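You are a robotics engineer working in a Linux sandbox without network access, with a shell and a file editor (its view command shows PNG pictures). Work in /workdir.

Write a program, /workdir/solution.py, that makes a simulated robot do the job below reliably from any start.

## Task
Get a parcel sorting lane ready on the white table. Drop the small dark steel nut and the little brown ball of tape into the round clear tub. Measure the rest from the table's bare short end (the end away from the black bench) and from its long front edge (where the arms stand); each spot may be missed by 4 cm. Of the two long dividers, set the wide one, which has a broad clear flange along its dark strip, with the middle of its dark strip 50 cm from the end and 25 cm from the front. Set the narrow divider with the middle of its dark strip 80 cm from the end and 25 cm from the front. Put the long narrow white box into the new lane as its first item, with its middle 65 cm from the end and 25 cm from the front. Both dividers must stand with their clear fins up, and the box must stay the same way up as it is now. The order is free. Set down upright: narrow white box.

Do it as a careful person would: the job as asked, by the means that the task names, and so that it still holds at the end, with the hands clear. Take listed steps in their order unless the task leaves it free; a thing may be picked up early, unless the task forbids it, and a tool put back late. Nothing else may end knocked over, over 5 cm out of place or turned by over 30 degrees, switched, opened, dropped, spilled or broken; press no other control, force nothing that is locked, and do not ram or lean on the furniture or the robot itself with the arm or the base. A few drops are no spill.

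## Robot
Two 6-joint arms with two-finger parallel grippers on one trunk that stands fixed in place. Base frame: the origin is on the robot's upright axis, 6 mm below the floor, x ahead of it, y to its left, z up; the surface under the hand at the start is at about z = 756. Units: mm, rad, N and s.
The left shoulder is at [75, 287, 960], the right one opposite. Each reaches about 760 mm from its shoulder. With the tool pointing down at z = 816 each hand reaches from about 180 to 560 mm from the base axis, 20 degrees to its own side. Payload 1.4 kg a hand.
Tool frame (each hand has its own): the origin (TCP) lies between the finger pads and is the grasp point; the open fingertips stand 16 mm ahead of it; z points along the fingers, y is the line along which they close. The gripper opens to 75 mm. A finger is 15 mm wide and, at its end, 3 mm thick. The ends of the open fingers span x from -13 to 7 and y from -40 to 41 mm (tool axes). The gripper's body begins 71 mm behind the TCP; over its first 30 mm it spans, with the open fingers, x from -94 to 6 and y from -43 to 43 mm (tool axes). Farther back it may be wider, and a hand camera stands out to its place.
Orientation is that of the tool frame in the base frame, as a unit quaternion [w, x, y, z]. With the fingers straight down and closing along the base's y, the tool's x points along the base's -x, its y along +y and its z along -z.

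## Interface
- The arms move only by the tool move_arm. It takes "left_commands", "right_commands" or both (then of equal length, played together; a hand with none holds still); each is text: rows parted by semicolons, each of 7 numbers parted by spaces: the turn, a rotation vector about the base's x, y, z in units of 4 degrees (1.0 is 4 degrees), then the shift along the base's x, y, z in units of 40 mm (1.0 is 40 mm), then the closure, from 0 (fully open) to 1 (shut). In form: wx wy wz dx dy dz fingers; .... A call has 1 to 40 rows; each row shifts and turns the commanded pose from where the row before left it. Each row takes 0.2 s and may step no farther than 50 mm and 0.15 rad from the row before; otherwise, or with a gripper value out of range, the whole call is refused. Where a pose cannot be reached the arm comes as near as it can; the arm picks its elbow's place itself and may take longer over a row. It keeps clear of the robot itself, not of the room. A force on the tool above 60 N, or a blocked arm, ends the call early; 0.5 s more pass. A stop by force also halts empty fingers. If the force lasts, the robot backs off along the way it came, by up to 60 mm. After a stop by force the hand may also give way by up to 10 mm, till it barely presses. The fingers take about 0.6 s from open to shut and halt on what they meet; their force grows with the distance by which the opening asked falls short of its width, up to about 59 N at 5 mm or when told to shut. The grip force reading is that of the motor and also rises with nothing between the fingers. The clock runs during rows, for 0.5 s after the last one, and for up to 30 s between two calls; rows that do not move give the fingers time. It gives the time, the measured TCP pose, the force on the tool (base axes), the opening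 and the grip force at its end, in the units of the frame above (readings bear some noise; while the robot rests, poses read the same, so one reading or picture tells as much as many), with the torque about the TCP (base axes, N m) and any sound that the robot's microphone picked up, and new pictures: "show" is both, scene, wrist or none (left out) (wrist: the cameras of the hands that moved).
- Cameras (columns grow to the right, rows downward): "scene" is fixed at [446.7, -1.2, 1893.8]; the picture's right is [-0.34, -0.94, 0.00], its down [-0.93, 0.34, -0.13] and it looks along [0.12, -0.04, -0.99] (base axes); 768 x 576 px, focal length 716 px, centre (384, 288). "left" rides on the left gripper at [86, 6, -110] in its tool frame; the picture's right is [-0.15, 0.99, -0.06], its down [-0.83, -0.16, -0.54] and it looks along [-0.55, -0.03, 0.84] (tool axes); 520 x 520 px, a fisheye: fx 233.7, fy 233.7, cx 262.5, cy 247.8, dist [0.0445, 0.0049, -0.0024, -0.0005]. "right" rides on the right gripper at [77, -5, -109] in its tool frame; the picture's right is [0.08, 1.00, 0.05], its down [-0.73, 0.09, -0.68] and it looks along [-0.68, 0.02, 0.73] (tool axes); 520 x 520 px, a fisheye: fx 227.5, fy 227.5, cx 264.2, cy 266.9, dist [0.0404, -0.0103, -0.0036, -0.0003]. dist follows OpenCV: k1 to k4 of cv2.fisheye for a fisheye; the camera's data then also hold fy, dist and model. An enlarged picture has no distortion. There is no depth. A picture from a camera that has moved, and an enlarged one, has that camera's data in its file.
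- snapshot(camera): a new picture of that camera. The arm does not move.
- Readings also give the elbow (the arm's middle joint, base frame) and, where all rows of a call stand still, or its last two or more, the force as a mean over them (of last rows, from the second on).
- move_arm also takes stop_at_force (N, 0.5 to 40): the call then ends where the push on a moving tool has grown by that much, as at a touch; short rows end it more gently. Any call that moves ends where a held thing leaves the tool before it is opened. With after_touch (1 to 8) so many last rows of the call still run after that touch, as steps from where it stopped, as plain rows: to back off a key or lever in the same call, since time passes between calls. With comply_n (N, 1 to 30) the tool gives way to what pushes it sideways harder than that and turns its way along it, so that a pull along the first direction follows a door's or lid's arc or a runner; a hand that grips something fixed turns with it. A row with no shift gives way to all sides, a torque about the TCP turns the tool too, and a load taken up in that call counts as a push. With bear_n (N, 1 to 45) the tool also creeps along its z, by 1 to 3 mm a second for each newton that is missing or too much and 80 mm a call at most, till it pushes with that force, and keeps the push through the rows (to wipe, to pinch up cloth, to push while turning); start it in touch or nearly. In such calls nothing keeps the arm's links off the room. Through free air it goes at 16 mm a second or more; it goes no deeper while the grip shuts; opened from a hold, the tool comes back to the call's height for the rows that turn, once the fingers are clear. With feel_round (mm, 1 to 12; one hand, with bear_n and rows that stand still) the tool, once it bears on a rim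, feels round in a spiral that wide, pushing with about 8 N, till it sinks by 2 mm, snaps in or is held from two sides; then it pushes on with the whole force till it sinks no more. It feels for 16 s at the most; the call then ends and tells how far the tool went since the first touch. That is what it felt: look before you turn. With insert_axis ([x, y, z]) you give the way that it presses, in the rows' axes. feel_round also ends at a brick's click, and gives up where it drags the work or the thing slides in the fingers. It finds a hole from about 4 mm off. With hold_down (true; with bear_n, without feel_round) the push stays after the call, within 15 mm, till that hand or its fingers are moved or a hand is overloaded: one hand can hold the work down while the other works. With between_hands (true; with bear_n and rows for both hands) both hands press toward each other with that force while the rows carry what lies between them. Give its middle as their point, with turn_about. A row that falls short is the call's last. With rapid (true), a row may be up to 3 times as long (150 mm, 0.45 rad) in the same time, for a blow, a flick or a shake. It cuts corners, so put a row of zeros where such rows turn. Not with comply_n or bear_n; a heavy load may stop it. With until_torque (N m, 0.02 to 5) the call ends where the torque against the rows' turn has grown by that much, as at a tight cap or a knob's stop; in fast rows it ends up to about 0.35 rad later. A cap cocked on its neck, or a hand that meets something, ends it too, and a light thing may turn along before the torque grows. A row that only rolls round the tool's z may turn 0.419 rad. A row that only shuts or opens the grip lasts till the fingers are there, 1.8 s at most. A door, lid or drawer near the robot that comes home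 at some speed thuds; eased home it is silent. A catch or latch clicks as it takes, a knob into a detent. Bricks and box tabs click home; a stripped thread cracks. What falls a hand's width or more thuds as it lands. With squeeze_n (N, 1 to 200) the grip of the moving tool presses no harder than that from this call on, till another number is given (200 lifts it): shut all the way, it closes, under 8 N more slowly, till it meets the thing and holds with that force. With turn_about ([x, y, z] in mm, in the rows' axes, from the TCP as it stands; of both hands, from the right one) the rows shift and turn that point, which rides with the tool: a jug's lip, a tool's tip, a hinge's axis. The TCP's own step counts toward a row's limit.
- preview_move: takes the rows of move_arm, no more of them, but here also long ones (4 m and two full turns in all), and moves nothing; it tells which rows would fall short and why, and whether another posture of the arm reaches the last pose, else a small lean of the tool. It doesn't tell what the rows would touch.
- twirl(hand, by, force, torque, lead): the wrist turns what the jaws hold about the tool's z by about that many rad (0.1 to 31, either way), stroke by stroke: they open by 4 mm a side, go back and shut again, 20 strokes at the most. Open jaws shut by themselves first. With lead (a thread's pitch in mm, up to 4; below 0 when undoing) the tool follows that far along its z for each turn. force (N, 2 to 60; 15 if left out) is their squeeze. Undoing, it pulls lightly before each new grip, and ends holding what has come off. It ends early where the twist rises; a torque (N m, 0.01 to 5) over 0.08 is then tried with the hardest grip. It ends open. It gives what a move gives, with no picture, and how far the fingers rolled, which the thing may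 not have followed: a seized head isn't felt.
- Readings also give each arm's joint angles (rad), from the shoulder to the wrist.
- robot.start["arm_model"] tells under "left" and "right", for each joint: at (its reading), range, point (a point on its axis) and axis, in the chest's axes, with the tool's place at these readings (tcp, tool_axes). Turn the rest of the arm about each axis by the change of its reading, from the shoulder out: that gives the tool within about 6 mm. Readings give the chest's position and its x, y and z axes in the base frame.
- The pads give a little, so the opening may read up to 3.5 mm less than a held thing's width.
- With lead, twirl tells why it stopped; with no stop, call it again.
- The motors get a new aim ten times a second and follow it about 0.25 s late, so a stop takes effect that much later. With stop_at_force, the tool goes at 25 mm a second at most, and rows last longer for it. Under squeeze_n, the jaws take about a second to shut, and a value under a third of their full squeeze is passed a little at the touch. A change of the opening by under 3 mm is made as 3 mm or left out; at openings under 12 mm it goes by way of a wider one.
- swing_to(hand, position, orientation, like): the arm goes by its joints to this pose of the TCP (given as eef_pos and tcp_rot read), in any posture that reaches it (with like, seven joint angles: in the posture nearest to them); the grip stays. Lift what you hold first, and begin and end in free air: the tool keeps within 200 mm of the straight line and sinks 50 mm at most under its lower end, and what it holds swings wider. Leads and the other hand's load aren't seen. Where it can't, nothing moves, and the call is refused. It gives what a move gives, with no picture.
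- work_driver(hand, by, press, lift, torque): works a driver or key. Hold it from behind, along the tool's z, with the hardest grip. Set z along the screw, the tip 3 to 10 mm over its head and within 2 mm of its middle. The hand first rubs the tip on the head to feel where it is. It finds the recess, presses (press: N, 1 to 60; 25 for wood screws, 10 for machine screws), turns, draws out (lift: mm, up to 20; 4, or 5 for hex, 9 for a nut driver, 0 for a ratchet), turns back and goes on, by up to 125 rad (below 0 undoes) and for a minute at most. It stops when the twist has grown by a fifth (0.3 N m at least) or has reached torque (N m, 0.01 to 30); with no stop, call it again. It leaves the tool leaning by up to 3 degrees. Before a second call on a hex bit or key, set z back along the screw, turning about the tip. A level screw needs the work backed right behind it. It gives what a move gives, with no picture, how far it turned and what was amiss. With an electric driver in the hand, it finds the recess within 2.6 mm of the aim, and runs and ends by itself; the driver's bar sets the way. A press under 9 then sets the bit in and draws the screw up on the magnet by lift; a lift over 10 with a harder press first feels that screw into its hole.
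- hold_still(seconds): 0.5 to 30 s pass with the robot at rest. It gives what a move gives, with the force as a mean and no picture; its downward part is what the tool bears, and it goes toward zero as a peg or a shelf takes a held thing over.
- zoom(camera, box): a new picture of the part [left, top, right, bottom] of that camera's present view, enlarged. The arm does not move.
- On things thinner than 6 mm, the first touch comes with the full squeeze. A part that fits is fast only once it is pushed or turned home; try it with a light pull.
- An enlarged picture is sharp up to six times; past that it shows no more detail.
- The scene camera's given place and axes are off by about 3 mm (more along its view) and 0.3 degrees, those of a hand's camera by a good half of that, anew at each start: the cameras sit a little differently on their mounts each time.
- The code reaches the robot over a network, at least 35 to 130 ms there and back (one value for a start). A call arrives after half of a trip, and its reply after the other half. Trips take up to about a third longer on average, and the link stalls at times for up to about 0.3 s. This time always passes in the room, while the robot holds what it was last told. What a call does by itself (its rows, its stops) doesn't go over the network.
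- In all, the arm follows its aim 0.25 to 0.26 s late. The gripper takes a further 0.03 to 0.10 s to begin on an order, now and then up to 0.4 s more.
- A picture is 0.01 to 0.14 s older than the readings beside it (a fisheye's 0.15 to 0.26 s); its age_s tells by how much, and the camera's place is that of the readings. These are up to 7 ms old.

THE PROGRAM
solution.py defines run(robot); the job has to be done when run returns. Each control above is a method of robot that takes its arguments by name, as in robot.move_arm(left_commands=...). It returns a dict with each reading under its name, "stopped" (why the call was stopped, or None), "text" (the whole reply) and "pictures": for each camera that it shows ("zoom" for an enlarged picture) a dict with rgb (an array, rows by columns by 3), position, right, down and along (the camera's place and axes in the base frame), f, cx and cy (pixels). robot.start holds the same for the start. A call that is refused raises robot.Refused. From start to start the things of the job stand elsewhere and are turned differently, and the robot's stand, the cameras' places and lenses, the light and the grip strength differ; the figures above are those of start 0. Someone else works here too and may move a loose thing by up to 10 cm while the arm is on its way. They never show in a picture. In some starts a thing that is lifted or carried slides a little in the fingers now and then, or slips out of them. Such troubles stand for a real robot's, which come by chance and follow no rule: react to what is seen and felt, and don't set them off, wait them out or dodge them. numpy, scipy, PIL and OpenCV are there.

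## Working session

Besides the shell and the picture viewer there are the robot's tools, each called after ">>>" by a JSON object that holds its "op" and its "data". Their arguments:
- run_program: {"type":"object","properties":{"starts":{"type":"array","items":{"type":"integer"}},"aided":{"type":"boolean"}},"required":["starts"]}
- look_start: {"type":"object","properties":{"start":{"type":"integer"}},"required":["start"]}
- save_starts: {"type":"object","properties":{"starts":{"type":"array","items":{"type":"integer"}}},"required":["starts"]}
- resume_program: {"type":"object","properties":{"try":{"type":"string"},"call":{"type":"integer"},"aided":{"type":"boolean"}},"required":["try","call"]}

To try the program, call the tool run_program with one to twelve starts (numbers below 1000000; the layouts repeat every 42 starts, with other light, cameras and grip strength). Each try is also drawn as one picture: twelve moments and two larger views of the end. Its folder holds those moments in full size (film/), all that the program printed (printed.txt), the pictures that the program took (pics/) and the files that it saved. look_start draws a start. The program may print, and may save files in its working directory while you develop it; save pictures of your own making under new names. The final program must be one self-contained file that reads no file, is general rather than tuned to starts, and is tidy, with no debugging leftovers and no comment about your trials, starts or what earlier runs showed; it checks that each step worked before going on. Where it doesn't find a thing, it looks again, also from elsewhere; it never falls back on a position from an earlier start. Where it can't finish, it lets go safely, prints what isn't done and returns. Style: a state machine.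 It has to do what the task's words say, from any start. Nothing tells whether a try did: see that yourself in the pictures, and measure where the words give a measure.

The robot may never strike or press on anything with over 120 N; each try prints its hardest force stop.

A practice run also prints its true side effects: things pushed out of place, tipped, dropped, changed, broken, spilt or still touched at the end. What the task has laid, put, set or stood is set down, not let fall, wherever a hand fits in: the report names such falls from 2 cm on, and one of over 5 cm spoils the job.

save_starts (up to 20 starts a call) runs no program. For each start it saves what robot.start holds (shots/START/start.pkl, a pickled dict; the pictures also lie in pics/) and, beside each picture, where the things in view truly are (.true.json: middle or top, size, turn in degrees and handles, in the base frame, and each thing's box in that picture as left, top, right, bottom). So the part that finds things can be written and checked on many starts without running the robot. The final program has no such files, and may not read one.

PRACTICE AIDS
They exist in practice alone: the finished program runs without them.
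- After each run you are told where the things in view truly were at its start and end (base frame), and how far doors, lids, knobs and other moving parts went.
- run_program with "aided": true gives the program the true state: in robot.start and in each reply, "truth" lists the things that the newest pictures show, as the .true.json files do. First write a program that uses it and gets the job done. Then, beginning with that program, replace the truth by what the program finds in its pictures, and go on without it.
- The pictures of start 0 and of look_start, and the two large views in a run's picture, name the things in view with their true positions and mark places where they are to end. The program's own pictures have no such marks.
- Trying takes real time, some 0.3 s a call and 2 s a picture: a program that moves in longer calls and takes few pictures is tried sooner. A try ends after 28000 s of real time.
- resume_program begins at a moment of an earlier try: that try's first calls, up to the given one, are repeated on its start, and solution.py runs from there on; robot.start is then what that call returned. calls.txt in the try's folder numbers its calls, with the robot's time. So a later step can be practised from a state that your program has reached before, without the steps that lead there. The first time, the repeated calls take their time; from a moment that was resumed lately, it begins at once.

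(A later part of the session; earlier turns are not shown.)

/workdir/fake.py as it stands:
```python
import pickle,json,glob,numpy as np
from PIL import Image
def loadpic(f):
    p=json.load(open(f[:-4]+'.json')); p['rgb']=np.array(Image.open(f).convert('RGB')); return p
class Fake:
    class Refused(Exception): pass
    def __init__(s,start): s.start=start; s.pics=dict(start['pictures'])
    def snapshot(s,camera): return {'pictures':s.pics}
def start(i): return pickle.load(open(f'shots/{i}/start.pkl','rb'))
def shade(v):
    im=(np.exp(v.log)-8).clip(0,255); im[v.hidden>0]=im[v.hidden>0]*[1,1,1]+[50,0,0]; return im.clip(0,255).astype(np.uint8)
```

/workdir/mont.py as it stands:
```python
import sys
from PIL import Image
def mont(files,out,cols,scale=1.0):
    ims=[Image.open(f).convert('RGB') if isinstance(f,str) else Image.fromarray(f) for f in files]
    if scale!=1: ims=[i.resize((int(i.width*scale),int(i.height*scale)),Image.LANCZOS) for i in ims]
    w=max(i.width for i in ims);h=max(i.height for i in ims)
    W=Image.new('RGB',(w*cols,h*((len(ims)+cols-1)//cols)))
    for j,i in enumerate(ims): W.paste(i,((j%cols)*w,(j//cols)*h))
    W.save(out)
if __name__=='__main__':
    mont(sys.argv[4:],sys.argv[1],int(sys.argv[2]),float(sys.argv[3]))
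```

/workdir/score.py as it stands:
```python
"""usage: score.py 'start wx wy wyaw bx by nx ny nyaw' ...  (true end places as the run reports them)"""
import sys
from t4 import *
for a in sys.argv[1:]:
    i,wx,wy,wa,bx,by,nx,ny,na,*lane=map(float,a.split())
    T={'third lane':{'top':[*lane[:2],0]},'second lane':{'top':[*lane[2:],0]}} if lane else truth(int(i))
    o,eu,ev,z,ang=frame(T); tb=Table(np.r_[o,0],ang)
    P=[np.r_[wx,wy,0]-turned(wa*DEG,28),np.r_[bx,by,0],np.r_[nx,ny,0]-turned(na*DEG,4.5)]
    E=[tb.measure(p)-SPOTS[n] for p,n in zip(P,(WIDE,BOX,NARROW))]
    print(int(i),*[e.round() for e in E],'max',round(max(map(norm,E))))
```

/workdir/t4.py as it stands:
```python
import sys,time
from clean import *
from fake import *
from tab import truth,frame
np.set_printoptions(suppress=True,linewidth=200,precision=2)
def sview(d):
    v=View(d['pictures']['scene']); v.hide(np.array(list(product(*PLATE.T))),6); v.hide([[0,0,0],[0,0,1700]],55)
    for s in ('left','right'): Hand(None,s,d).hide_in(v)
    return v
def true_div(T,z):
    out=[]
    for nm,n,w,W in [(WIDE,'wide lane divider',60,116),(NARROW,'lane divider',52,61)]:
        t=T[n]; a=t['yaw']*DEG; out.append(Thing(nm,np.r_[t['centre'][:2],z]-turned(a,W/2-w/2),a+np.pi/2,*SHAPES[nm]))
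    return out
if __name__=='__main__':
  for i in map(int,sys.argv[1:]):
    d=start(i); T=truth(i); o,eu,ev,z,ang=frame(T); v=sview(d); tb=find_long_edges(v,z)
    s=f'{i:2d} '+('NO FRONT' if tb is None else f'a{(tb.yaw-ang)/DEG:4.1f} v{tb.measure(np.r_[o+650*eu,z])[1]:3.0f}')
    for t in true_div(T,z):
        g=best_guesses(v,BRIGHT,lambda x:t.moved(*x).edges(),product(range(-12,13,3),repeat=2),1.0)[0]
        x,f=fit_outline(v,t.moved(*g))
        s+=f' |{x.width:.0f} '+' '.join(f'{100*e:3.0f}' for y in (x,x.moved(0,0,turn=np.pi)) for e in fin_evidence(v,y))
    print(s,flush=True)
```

View /workdir/runs/021_start107/film.png

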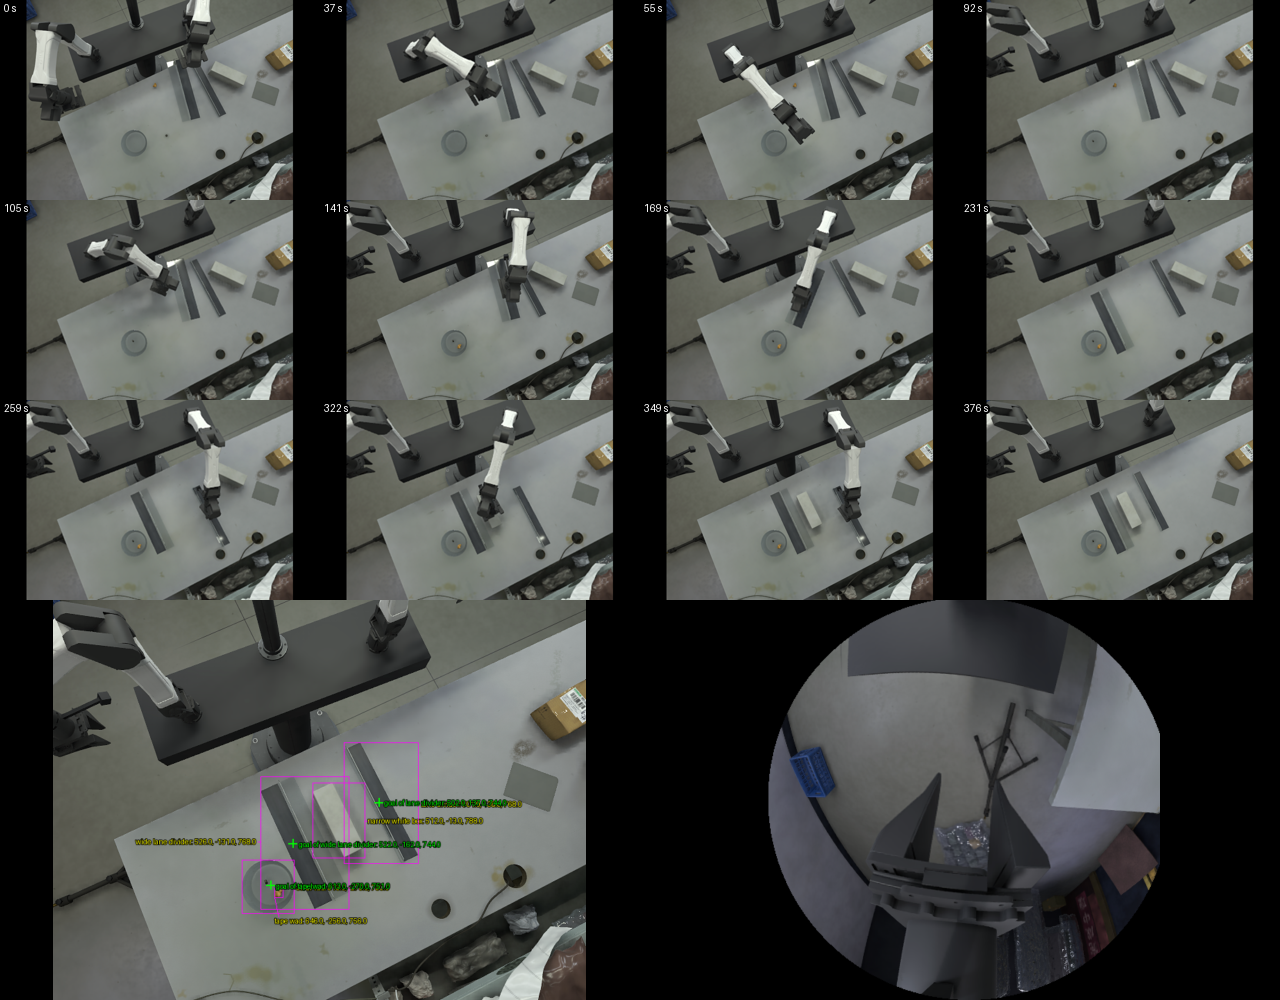

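>>> {"op": "run_program", "data": {"starts": [210,211,212,213,214,215,216,217,218,219,220,221]}}

```text
start 210: the program ran to its end; ended at 339 s after 212 calls; force stops 0; side effects: none; picture: runs/022_start210/film.png
truly, at the start (base frame, mm): steel nut middle [530.0, -275.0, 759.0], turned -64.0 degrees; clear tub middle [661.0, -491.0, 794.0], turned 81.0 degrees; tape wad middle [618.0, -149.0, 765.0], turned 118.0 degrees; wide lane divider middle [617.0, 56.0, 780.0], turned -92.0 degrees; third lane top [548.0, -247.0, 756.0], turned -93.0 degrees; narrow white box middle [670.0, 325.0, 801.0], turned -90.0 degrees; second lane edge top [485.0, -104.0, 756.0], turned -93.0 degrees; lane divider middle [621.0, 148.0, 780.0], turned -93.0 degrees; second lane top [602.0, 31.0, 756.0], turned -93.0 degrees
truly, at the end (base frame, mm): steel nut middle [662.0, -490.0, 763.0], turned -171.0 degrees; clear tub middle [661.0, -491.0, 794.0], turned 81.0 degrees; tape wad middle [701.0, -473.0, 766.0], turned -172.0 degrees; wide lane divider middle [496.0, -252.0, 780.0], turned -93.0 degrees; third lane top [548.0, -247.0, 756.0], turned -93.0 degrees; narrow white box middle [505.0, -77.0, 801.0], turned -93.0 degrees; second lane edge top [485.0, -104.0, 756.0], turned -93.0 degrees; lane divider middle [512.0, 76.0, 780.0], turned -93.0 degrees; second lane top [602.0, 31.0, 756.0], turned -93.0 degrees
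CARRY: the left arm was stopped in row 7 (left hand): the held thing left the tool; the commanded pose is now the measured one
wide [497. 251.]0 narro[803. 251.]0 white[647. 251.]-0 tub[240. 429.]3 tub:['ball of tape', 'steel nut'] [1, 1, 1, 2, 1] cpu 28

start 211: the program ran to its end; ended at 378 s after 235 calls; force stops 0; side effects: none; picture: runs/022_start211/film.png
truly, at the start (base frame, mm): steel nut middle [278.0, -186.0, 747.0], turned 173.0 degrees; clear tub middle [429.0, -449.0, 779.0], turned -34.0 degrees; tape wad middle [353.0, -264.0, 752.0], turned 120.0 degrees; wide lane divider middle [376.0, 47.0, 767.0], turned -90.0 degrees; third lane top [512.0, -261.0, 743.0], turned -91.0 degrees; narrow white box middle [512.0, 318.0, 788.0], turned -2.0 degrees; second lane edge top [443.0, -120.0, 743.0], turned -91.0 degrees; lane divider middle [377.0, 139.0, 767.0], turned -91.0 degrees; second lane top [555.0, 19.0, 743.0], turned -91.0 degrees
truly, at the end (base frame, mm): steel nut middle [409.0, -438.0, 750.0], turned -3.0 degrees; clear tub middle [429.0, -449.0, 779.0], turned -34.0 degrees; tape wad middle [470.0, -453.0, 755.0], turned 121.0 degrees; wide lane divider middle [456.0, -264.0, 767.0], turned -91.0 degrees; third lane top [512.0, -261.0, 743.0], turned -91.0 degrees; narrow white box middle [459.0, -96.0, 788.0], turned 89.0 degrees; lane divider middle [461.0, 56.0, 767.0], turned -91.0 degrees; second lane top [555.0, 19.0, 743.0], turned -91.0 degrees
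wide [502. 248.]-0 narro[800. 249.]-0 white[644. 248.]180 tub[291. 223.]1 tub:['ball of tape', 'steel nut'] [1, 1, 2, 2, 1] cpu 32

start 212: the program ran to its end; ended at 350 s after 215 calls; force stops 0; side effects: none; picture: runs/022_start212/film.png
truly, at the start (base frame, mm): steel nut middle [417.0, -223.0, 758.0], turned 174.0 degrees; clear tub middle [457.0, -397.0, 791.0], turned 157.0 degrees; tape wad middle [477.0, -180.0, 764.0], turned 155.0 degrees; wide lane divider middle [394.0, 74.0, 778.0], turned -90.0 degrees; third lane top [529.0, -232.0, 754.0], turned -90.0 degrees; narrow white box middle [483.0, 266.0, 795.0], turned -78.0 degrees; second lane edge top [459.0, -92.0, 754.0], turned -90.0 degrees; lane divider middle [394.0, 166.0, 778.0], turned -90.0 degrees; second lane top [570.0, 48.0, 754.0], turned -90.0 degrees
truly, at the end (base frame, mm): steel nut middle [480.0, -408.0, 762.0], turned -60.0 degrees; clear tub middle [457.0, -397.0, 791.0], turned 157.0 degrees; tape wad middle [423.0, -398.0, 764.0], turned -41.0 degrees; wide lane divider middle [478.0, -246.0, 778.0], turned -90.0 degrees; third lane top [529.0, -232.0, 754.0], turned -90.0 degrees; narrow white box middle [472.0, -66.0, 795.0], turned -91.0 degrees; lane divider middle [477.0, 83.0, 778.0], turned -91.0 degrees; second lane top [570.0, 48.0, 754.0], turned -90.0 degrees
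wide [492. 253.]-0 narro[798. 250.]-0 white[647. 246.]-1 tub[316. 233.]0 tub:['ball of tape', 'steel nut'] [1, 1, 1, 2, 1] cpu 32

start 213: the program ran to its end; ended at 371 s after 226 calls; force stops 0; side effects: none; picture: runs/022_start213/film.png
truly, at the start (base frame, mm): clear tub middle [631.0, -422.0, 792.0], turned -108.0 degrees; tape wad middle [410.0, -158.0, 765.0], turned -86.0 degrees; wide lane divider middle [486.0, 85.0, 779.0], turned -98.0 degrees; third lane top [570.0, -161.0, 756.0], turned -86.0 degrees; narrow white box middle [641.0, 343.0, 797.0], turned 92.0 degrees; second lane edge top [491.0, -26.0, 756.0], turned -86.0 degrees; lane divider middle [527.0, 235.0, 779.0], turned -86.0 degrees; second lane top [591.0, 122.0, 756.0], turned -86.0 degrees
truly, at the end (base frame, mm): steel nut middle [607.0, -419.0, 766.0], turned -158.0 degrees; clear tub middle [631.0, -422.0, 792.0], turned -108.0 degrees; tape wad middle [674.0, -419.0, 765.0], turned -62.0 degrees; wide lane divider middle [518.0, -163.0, 779.0], turned -86.0 degrees; third lane top [570.0, -161.0, 756.0], turned -86.0 degrees; narrow white box middle [507.0, 2.0, 797.0], turned 94.0 degrees; second lane edge top [491.0, -26.0, 756.0], turned -86.0 degrees; lane divider middle [495.0, 150.0, 779.0], turned -86.0 degrees; second lane top [591.0, 122.0, 756.0], turned -86.0 degrees
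wide [508. 253.]0 narro[800. 251.]-0 white[646. 252.]-0 tub[214. 347.]-4 tub:['ball of tape', 'steel nut'] [1, 1, 1, 2, 1] cpu 27

start 214: the program ran to its end; ended at 328 s after 202 calls; force stops 0; side effects: none; picture: runs/022_start214/film.png
truly, at the start (base frame, mm): clear tub middle [567.0, -561.0, 794.0], turned 47.0 degrees; tape wad middle [507.0, -311.0, 766.0], turned -37.0 degrees; wide lane divider middle [589.0, 9.0, 780.0], turned -95.0 degrees; third lane top [491.0, -289.0, 757.0], turned -96.0 degrees; narrow white box middle [544.0, 264.0, 796.0], turned -167.0 degrees; second lane edge top [435.0, -143.0, 757.0], turned -96.0 degrees; lane divider middle [598.0, 100.0, 780.0], turned -96.0 degrees; second lane top [558.0, -14.0, 757.0], turned -96.0 degrees
truly, at the end (base frame, mm): steel nut middle [556.0, -563.0, 764.0], turned -30.0 degrees; clear tub middle [567.0, -561.0, 794.0], turned 47.0 degrees; tape wad middle [604.0, -549.0, 772.0], turned 4.0 degrees; wide lane divider middle [441.0, -291.0, 780.0], turned -96.0 degrees; third lane top [491.0, -289.0, 757.0], turned -96.0 degrees; narrow white box middle [460.0, -113.0, 796.0], turned -96.0 degrees; lane divider middle [475.0, 36.0, 780.0], turned -96.0 degrees; second lane top [558.0, -14.0, 757.0], turned -96.0 degrees
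wide [497. 254.]-0 narro[801. 255.]-0 white[650. 254.]-180 tub[216. 405.]6 tub:['ball of tape', 'steel nut'] [1, 1, 1, 2, 1] cpu 28

start 215: the program ran to its end; ended at 294 s after 174 calls; force stops 0; side effects: none; picture: runs/022_start215/film.png
truly, at the start (base frame, mm): steel nut middle [548.0, -311.0, 750.0], turned 29.0 degrees; clear tub middle [572.0, -514.0, 787.0], turned -79.0 degrees; tape wad middle [440.0, -288.0, 756.0], turned 140.0 degrees; wide lane divider middle [586.0, 14.0, 770.0], turned -92.0 degrees; third lane top [503.0, -260.0, 746.0], turned -94.0 degrees; narrow white box middle [550.0, 295.0, 792.0], turned -54.0 degrees; second lane edge top [442.0, -116.0, 746.0], turned -94.0 degrees; lane divider middle [582.0, 133.0, 770.0], turned -94.0 degrees; second lane top [560.0, 17.0, 746.0], turned -94.0 degrees
truly, at the end (base frame, mm): steel nut middle [576.0, -520.0, 757.0], turned 69.0 degrees; clear tub middle [572.0, -514.0, 787.0], turned -79.0 degrees; tape wad middle [542.0, -519.0, 757.0], turned 38.0 degrees; wide lane divider middle [451.0, -259.0, 770.0], turned -93.0 degrees; third lane top [503.0, -260.0, 746.0], turned -94.0 degrees; narrow white box middle [465.0, -81.0, 792.0], turned -94.0 degrees; second lane edge top [442.0, -116.0, 746.0], turned -94.0 degrees; lane divider middle [466.0, 62.0, 770.0], turned -94.0 degrees; second lane top [560.0, 17.0, 746.0], turned -94.0 degrees
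wide [505. 252.]1 narro[803. 247.]-0 white[657. 253.]-0 tub[228. 390.]4 tub:['ball of tape', 'steel nut'] [1, 1, 1, 1, 1] cpu 26

start 216: the program ran to its end; ended at 313 s after 192 calls; force stops 0; side effects: none; picture: runs/022_start216/film.png
truly, at the start (base frame, mm): clear tub middle [549.0, -431.0, 794.0], turned -171.0 degrees; tape wad middle [373.0, -122.0, 766.0], turned -4.0 degrees; wide lane divider middle [562.0, 27.0, 780.0], turned 107.0 degrees; third lane top [527.0, -189.0, 757.0], turned -87.0 degrees; narrow white box middle [650.0, 329.0, 800.0], turned 90.0 degrees; second lane edge top [451.0, -53.0, 757.0], turned -87.0 degrees; lane divider middle [521.0, 209.0, 780.0], turned -88.0 degrees; second lane top [554.0, 92.0, 757.0], turned -87.0 degrees
truly, at the end (base frame, mm): steel nut middle [547.0, -430.0, 764.0], turned -113.0 degrees; clear tub middle [549.0, -431.0, 794.0], turned -171.0 degrees; tape wad middle [568.0, -436.0, 770.0], turned -65.0 degrees; wide lane divider middle [469.0, -144.0, 780.0], turned 93.0 degrees; third lane top [527.0, -189.0, 757.0], turned -87.0 degrees; narrow white box middle [474.0, -30.0, 800.0], turned 93.0 degrees; second lane edge top [451.0, -53.0, 757.0], turned -87.0 degrees; lane divider middle [449.0, 124.0, 780.0], turned -87.0 degrees; second lane top [554.0, 92.0, 757.0], turned -87.0 degrees
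wide [500. 249.]-180 narro[802. 248.]0 white[643. 259.]-180 tub[238. 317.]-2 tub:['ball of tape', 'steel nut'] [1, 1, 1, 1, 1] cpu 26

start 217: the program ran to its end; ended at 409 s after 253 calls; force stops 0; side effects: none; picture: runs/022_start217/film.png
truly, at the start (base frame, mm): steel nut middle [656.0, -136.0, 746.0], turned -28.0 degrees; clear tub middle [691.0, -356.0, 783.0], turned 171.0 degrees; tape wad middle [513.0, -137.0, 753.0], turned 148.0 degrees; wide lane divider middle [543.0, 66.0, 767.0], turned -71.0 degrees; third lane top [561.0, -167.0, 743.0], turned -86.0 degrees; narrow white box middle [662.0, 392.0, 786.0], turned 16.0 degrees; second lane edge top [481.0, -32.0, 743.0], turned -86.0 degrees; lane divider middle [587.0, 234.0, 767.0], turned -86.0 degrees; second lane top [580.0, 115.0, 743.0], turned -86.0 degrees
truly, at the end (base frame, mm): steel nut middle [666.0, -361.0, 751.0], turned -64.0 degrees; clear tub middle [691.0, -356.0, 783.0], turned 171.0 degrees; tape wad middle [719.0, -335.0, 754.0], turned 177.0 degrees; wide lane divider middle [509.0, -182.0, 767.0], turned -86.0 degrees; third lane top [561.0, -167.0, 743.0], turned -86.0 degrees; narrow white box middle [495.0, -9.0, 786.0], turned 92.0 degrees; second lane edge top [481.0, -32.0, 743.0], turned -86.0 degrees; lane divider middle [488.0, 134.0, 767.0], turned -86.0 degrees; second lane top [580.0, 115.0, 743.0], turned -86.0 degrees
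Looking for the table's bare end
PINCH: the fingers, 0.0 mm apart, do not hold the ball of tape
wide [510. 249.]-0 narro[802. 251.]-0 tub[296. 417.]-4 white[656. 247.]178 tub:['ball of tape', 'steel nut'] [1, 2, 1, 2, 1] cpu 32

start 218: the program ran to its end; ended at 305 s after 172 calls; force stops 0; side effects: none; picture: runs/022_start218/film.png
truly, at the start (base frame, mm): steel nut middle [568.0, -152.0, 751.0], turned -142.0 degrees; clear tub middle [555.0, -425.0, 784.0], turned -157.0 degrees; tape wad middle [564.0, -280.0, 757.0], turned 22.0 degrees; wide lane divider middle [524.0, 77.0, 771.0], turned -90.0 degrees; third lane top [466.0, -228.0, 748.0], turned -91.0 degrees; narrow white box middle [452.0, 339.0, 789.0], turned 57.0 degrees; second lane edge top [398.0, -86.0, 748.0], turned -91.0 degrees; lane divider middle [525.0, 169.0, 771.0], turned -91.0 degrees; second lane top [511.0, 52.0, 748.0], turned -91.0 degrees
truly, at the end (base frame, mm): steel nut middle [555.0, -426.0, 755.0], turned -172.0 degrees; clear tub middle [555.0, -425.0, 784.0], turned -157.0 degrees; tape wad middle [579.0, -437.0, 758.0], turned -147.0 degrees; wide lane divider middle [412.0, -230.0, 771.0], turned -91.0 degrees; third lane top [466.0, -228.0, 748.0], turned -91.0 degrees; narrow white box middle [414.0, -39.0, 789.0], turned 89.0 degrees; second lane edge top [398.0, -86.0, 748.0], turned -91.0 degrees; lane divider middle [418.0, 103.0, 771.0], turned -91.0 degrees; second lane top [511.0, 52.0, 748.0], turned -91.0 degrees
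Looking for the table's bare end
wide [497. 251.]0 narro[806. 251.]0 white[661. 250.]180 tub[278. 398.]1 tub:['ball of tape', 'steel nut'] [1, 1, 1, 1, 1] cpu 26

start 219: the program ran to its end; ended at 321 s after 186 calls; force stops 0; side effects: none; picture: runs/022_start219/film.png
truly, at the start (base frame, mm): clear tub middle [528.0, 3.0, 784.0], turned 105.0 degrees; tape wad middle [374.0, 203.0, 754.0], turned -95.0 degrees; wide lane divider middle [253.0, 373.0, 767.0], turned -50.0 degrees; third lane top [538.0, 211.0, 744.0], turned -51.0 degrees; narrow white box middle [51.0, 575.0, 787.0], turned 143.0 degrees; second lane edge top [395.0, 274.0, 744.0], turned -51.0 degrees; lane divider middle [195.0, 444.0, 767.0], turned -51.0 degrees; second lane top [392.0, 452.0, 744.0], turned -51.0 degrees
truly, at the end (base frame, mm): clear tub middle [528.0, 3.0, 784.0], turned 105.0 degrees; tape wad middle [557.0, -3.0, 760.0], turned -111.0 degrees; wide lane divider middle [497.0, 174.0, 767.0], turned -51.0 degrees; third lane top [538.0, 211.0, 744.0], turned -51.0 degrees; narrow white box middle [383.0, 322.0, 787.0], turned 129.0 degrees; lane divider middle [295.0, 424.0, 767.0], turned -51.0 degrees; second lane top [392.0, 452.0, 744.0], turned -51.0 degrees
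wide [503. 249.]0 narro[802. 251.]-0 white[665. 254.]-1 tub[324. 164.]-39 tub:['ball of tape', 'steel nut'] [1, 1, 1, 1, 1] cpu 26

start 220: the program ran to its end; ended at 399 s after 245 calls; force stops 0; side effects: none; picture: runs/022_start220/film.png
truly, at the start (base frame, mm): steel nut middle [542.0, -156.0, 746.0], turned -114.0 degrees; clear tub middle [567.0, -443.0, 782.0], turned 154.0 degrees; tape wad middle [453.0, -262.0, 752.0], turned -87.0 degrees; wide lane divider middle [653.0, 25.0, 766.0], turned -98.0 degrees; third lane top [533.0, -233.0, 742.0], turned -96.0 degrees; narrow white box middle [692.0, 317.0, 787.0], turned -115.0 degrees; second lane edge top [478.0, -87.0, 742.0], turned -96.0 degrees; lane divider middle [632.0, 157.0, 766.0], turned -96.0 degrees; second lane top [601.0, 42.0, 742.0], turned -96.0 degrees
truly, at the end (base frame, mm): steel nut middle [572.0, -441.0, 753.0], turned -138.0 degrees; clear tub middle [567.0, -443.0, 782.0], turned 154.0 degrees; tape wad middle [602.0, -469.0, 752.0], turned -99.0 degrees; wide lane divider middle [479.0, -229.0, 766.0], turned -96.0 degrees; third lane top [533.0, -233.0, 742.0], turned -96.0 degrees; narrow white box middle [498.0, -52.0, 787.0], turned -95.0 degrees; second lane edge top [478.0, -87.0, 742.0], turned -96.0 degrees; lane divider middle [512.0, 90.0, 766.0], turned -96.0 degrees; second lane top [601.0, 42.0, 742.0], turned -96.0 degrees
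Looking for the table's bare end
wide [500. 251.]-0 narro[798. 252.]-0 white[650. 250.]-180 tub[266. 359.]6 tub:['ball of tape', 'steel nut'] [1, 1, 2, 2, 1] cpu 31

start 221: the program ran to its end; ended at 325 s after 202 calls; force stops 0; side effects: none; picture: runs/022_start221/film.png
truly, at the start (base frame, mm): steel nut middle [485.0, -202.0, 745.0], turned 23.0 degrees; clear tub middle [605.0, -457.0, 781.0], turned -122.0 degrees; tape wad middle [393.0, -164.0, 751.0], turned -147.0 degrees; wide lane divider middle [385.0, 69.0, 765.0], turned -86.0 degrees; third lane top [550.0, -229.0, 742.0], turned -87.0 degrees; narrow white box middle [410.0, 295.0, 782.0], turned 61.0 degrees; second lane edge top [473.0, -92.0, 742.0], turned -87.0 degrees; lane divider middle [380.0, 161.0, 765.0], turned -87.0 degrees; second lane top [576.0, 53.0, 742.0], turned -87.0 degrees
truly, at the end (base frame, mm): steel nut middle [642.0, -468.0, 749.0], turned -35.0 degrees; clear tub middle [605.0, -457.0, 781.0], turned -122.0 degrees; tape wad middle [602.0, -468.0, 755.0], turned 161.0 degrees; wide lane divider middle [499.0, -234.0, 765.0], turned -87.0 degrees; third lane top [550.0, -229.0, 742.0], turned -87.0 degrees; narrow white box middle [491.0, -61.0, 782.0], turned 92.0 degrees; lane divider middle [480.0, 91.0, 765.0], turned -87.0 degrees; second lane top [576.0, 53.0, 742.0], turned -87.0 degrees
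wide [503. 252.]0 narro[804. 247.]-0 white[651. 253.]180 tub[245. 347.]-3 tub:['ball of tape', 'steel nut'] [1, 1, 1, 2, 1] cpu 29
```

```bash
cd /workdir && python score.py '210 496 -252 -93 505 -77 512 76 -93 548 -247 602 31' '211 456 -264 -91 459 -96 461 56 -91 512 -261 555 19' '212 478 -246 -90 472 -66 477 83 -91 529 -232 570 48' '213 518 -163 -86 507 2 495 150 -86 570 -161 591 122' '214 441 -291 -96 460 -113 475 36 -96 491 -289 558 -14' '215 451 -259 -93 465 -81 466 62 -94 503 -260 560 17' '216 469 -144 93 474 -30 449 124 -87 527 -189 554 92' '217 509 -182 -86 495 -9 488 134 -86 561 -167 580 115' '218 412 -230 -91 414 -39 418 103 -91 466 -228 511 52' '219 497 174 -51 383 322 295 424 -51 538 211 392 452' '220 479 -229 -96 498 -52 512 90 -96 533 -233 601 42' '221 499 -234 -87 491 -61 480 91 -87 550 -229 576 53'; for s in 217 218 220; do grep -E "table|calib|Looking" runs/022_start$s/log.txt | cut -c1-130; ls runs/022_start$s/pics | head -14 | tr '\n' ' '; echo; done; grep -E " table" runs/021_start133/log.txt; cat vw.py | head -40
```

```text
210 [ 0. -2.] [-2. -1.] [ 5. -2.] max 6
211 [ 4. -6.] [-6. -5.] [ 1. -4.] max 7
212 [-6. -1.] [-4. -8.] [-1. -3.] max 9
213 [10. -2.] [-3. -2.] [-0. -4.] max 10
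214 [1. 1.] [2. 2.] [6. 3.] max 7
215 [ 6. -2.] [6. 1.] [ 4. -7.] max 7
216 [-0. -6.] [-9.  4.] [  1. -14.] max 14
217 [-3. -3.] [-8. -4.] [-10.  -0.] max 10
218 [ 5. -4.] [18. -5.] [15. -4.] max 19
219 [ 5. -5.] [14.  0.] [ 3. -3.] max 14
220 [ 7. -4.] [ 7. -3.] [ 4. -3.] max 8
221 [ 6. -1.] [ 1. -1.] [ 8. -4.] max 9
  calib left [-0.7 -2.8  0.3 -0.7  0.6  5.8] (88, 99) [v0]
  calib left [-1.2 -2.9  0.3 -0.3  1.   5.6] (97, 101) [v1]
  calib left [-0.7 -2.4  0.5 -2.7  3.1  9.1] (77, 78) [v2]
  calib right [ 3.6  0.2  3.1 -2.9 -7.1 -0.3] (61, 63) [v3]
  calib right [ 3.6  0.1  2.9 -3.1 -1.8  1.3] (72, 72) [v4]
  calib right [ 3.9 -0.6  2.9 -2.5  6.8 -0.8] (64, 65) [v5]
 table [240.7  19.5 747.3] 4.38 696 False
>> Looking for the table's bare end
000_left.json 000_left.png 000_right.json 000_right.png 000_scene.json 000_scene.png 001_scene.json 001_scene.png 005_scene.json 005_scene.png 008_left.json 008_left.png 010_left.json 010_left.png 
  calib left [ 3.9  0.5  1.1 -2.   7.8  2. ] (82, 90) [v0]
  calib left [ 3.2  0.5  1.3 -3.6  5.2  3.4] (56, 74) [v1]
  calib left [ 3.6  0.8  1.4 -0.4  0.3  4.6] (67, 68) [v2]
  calib right [-2.5  1.2  0.7 -4.9  3.2  6.7] (91, 97) [v3]
  calib right [-2.7  1.1  0.7 -5.2  2.5  6.6] (72, 76) [v4]
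  calib right [-2.8  1.   1.1 -6.6  3.3  6.4] (73, 83) [v5]
 table [161.5  -4.2 745. ] -1.36 702 False
>> Looking for the table's bare end
000_left.json 000_left.png 000_right.json 000_right.png 000_scene.json 000_scene.png 001_scene.json 001_scene.png 005_scene.json 005_scene.png 008_left.json 008_left.png 010_left.json 010_left.png 
  calib left [-1.3 -1.7  3.3 -1.4  1.9  8.6] (68, 77) [v0]
  calib left [-2.  -2.2  3.4 -2.4  2.7 12.2] (90, 99) [v1]
  calib left [-2.5 -1.2  2.9 -2.3  4.2  9.4] (70, 71) [v2]
  calib right [-1.3  1.2 -0.9 -0.3 10.2  6.2] (70, 75) [v3]
  calib right [-1.2  0.8 -1.  -1.   8.8  6.8] (56, 60) [v4]
  calib right [-1.4  0.9 -1.  -5.1 10.8  6.1] (77, 83) [v5]
 table [244.2 -24.7 742.2] -5.87 700 False
>> Looking for the table's bare end
000_left.json 000_left.png 000_right.json 000_right.png 000_scene.json 000_scene.png 001_scene.json 001_scene.png 005_scene.json 005_scene.png 008_left.json 008_left.png 010_left.json 010_left.png 
 table [ 293.7 -667.5  744.1] 4.57 697 True
import sys,pickle,glob
from clean import *
from fake import shade
from mont import mont
np.set_printoptions(suppress=True,linewidth=200,precision=1)
_C={}
def rundir(r): return sorted(glob.glob(f'runs/*_start{r}'))[-1] if '_' not in str(r) else 'runs/'+r.replace('_','_start')
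def views(r):
    if r not in _C: _C[r]=pickle.load(open(rundir(r)+'/views.pkl','rb'))
    return _C[r]
def load(r,k):
    tag,d,a=views(r)[k]; v=View.__new__(View); v.__dict__.update(d)
    v.log=np.log(cv2.imdecode(d['log'],1).astype(np.float32)+8); v.hidden=cv2.imdecode(d['hidden'],0)
    return tag,v,[Thing(**x) if isinstance(x,dict) else x for x in a]
def dots(im,v,P,c,s=1):
    for p in v.project(P): cv2.circle(im,tuple(int(round(x*s)) for x in p),1,c,-1)
def show(r,k):
    tag,v,a=load(r,k); im=shade(v); im=(im*(135/np.percentile(im,70))).clip(0,255).astype(np.uint8)
    if tag=='calib': dots(im,v,a[0][0],(255,255,0)); return im
    t=a[0]; f={'close':find_close,'again':find_again,'spot':find_spot}[tag](v,*a)
    if t.name in (NUT,WAD):
        dots(im,v,t.centre[None],(255,255,0))
        if f: dots(im,v,f.centre[None],(0,255,0))
        return cv2.resize(cv2.getRectSubPix(im,(173,173),tuple(v.project(t.centre))),(520,520),interpolation=cv2.INTER_CUBIC)
    dots(im,v,t.edges()[0],(255,255,0))
    if f: dots(im,v,f.edges()[0],(0,255,0))
    return im if tag=='close' else cv2.resize(cv2.getRectSubPix(im,(346,346),tuple(v.project(t.centre))),(520,520))
if __name__=='__main__':
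    A=[a.split(':') for a in sys.argv[1:]]
    mont([show(r,int(k)) for r,ks in A for k in ks.split(',')],'view/a.png',3,0.8)
```

```bash
cd /workdir && python - <<'E'
import cv2,numpy as np
from mont import mont
ims=[cv2.imread(f'runs/022_start{s}/pics/005_scene.png')[:, :520, ::-1][56:] for s in (217,218,220)]
mont([np.ascontiguousarray(i) for i in ims],'view/a.png',3,0.8)
E
cat fake.py; grep -l "Looking for the table" runs/*/printed.txt
```

```text
import pickle,json,glob,numpy as np
from PIL import Image
def loadpic(f):
    p=json.load(open(f[:-4]+'.json')); p['rgb']=np.array(Image.open(f).convert('RGB')); return p
class Fake:
    class Refused(Exception): pass
    def __init__(s,start): s.start=start; s.pics=dict(start['pictures'])
    def snapshot(s,camera): return {'pictures':s.pics}
def start(i): return pickle.load(open(f'shots/{i}/start.pkl','rb'))
def shade(v):
    im=(np.exp(v.log)-8).clip(0,255); im[v.hidden>0]=im[v.hidden>0]*[1,1,1]+[50,0,0]; return im.clip(0,255).astype(np.uint8)
runs/012_start5/printed.txt
runs/013_start15/printed.txt
runs/015_start39/printed.txt
runs/019_start103/printed.txt
runs/019_start128/printed.txt
runs/020_start114/printed.txt
runs/022_start217/printed.txt
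runs/022_start218/printed.txt
runs/022_start220/printed.txt
```

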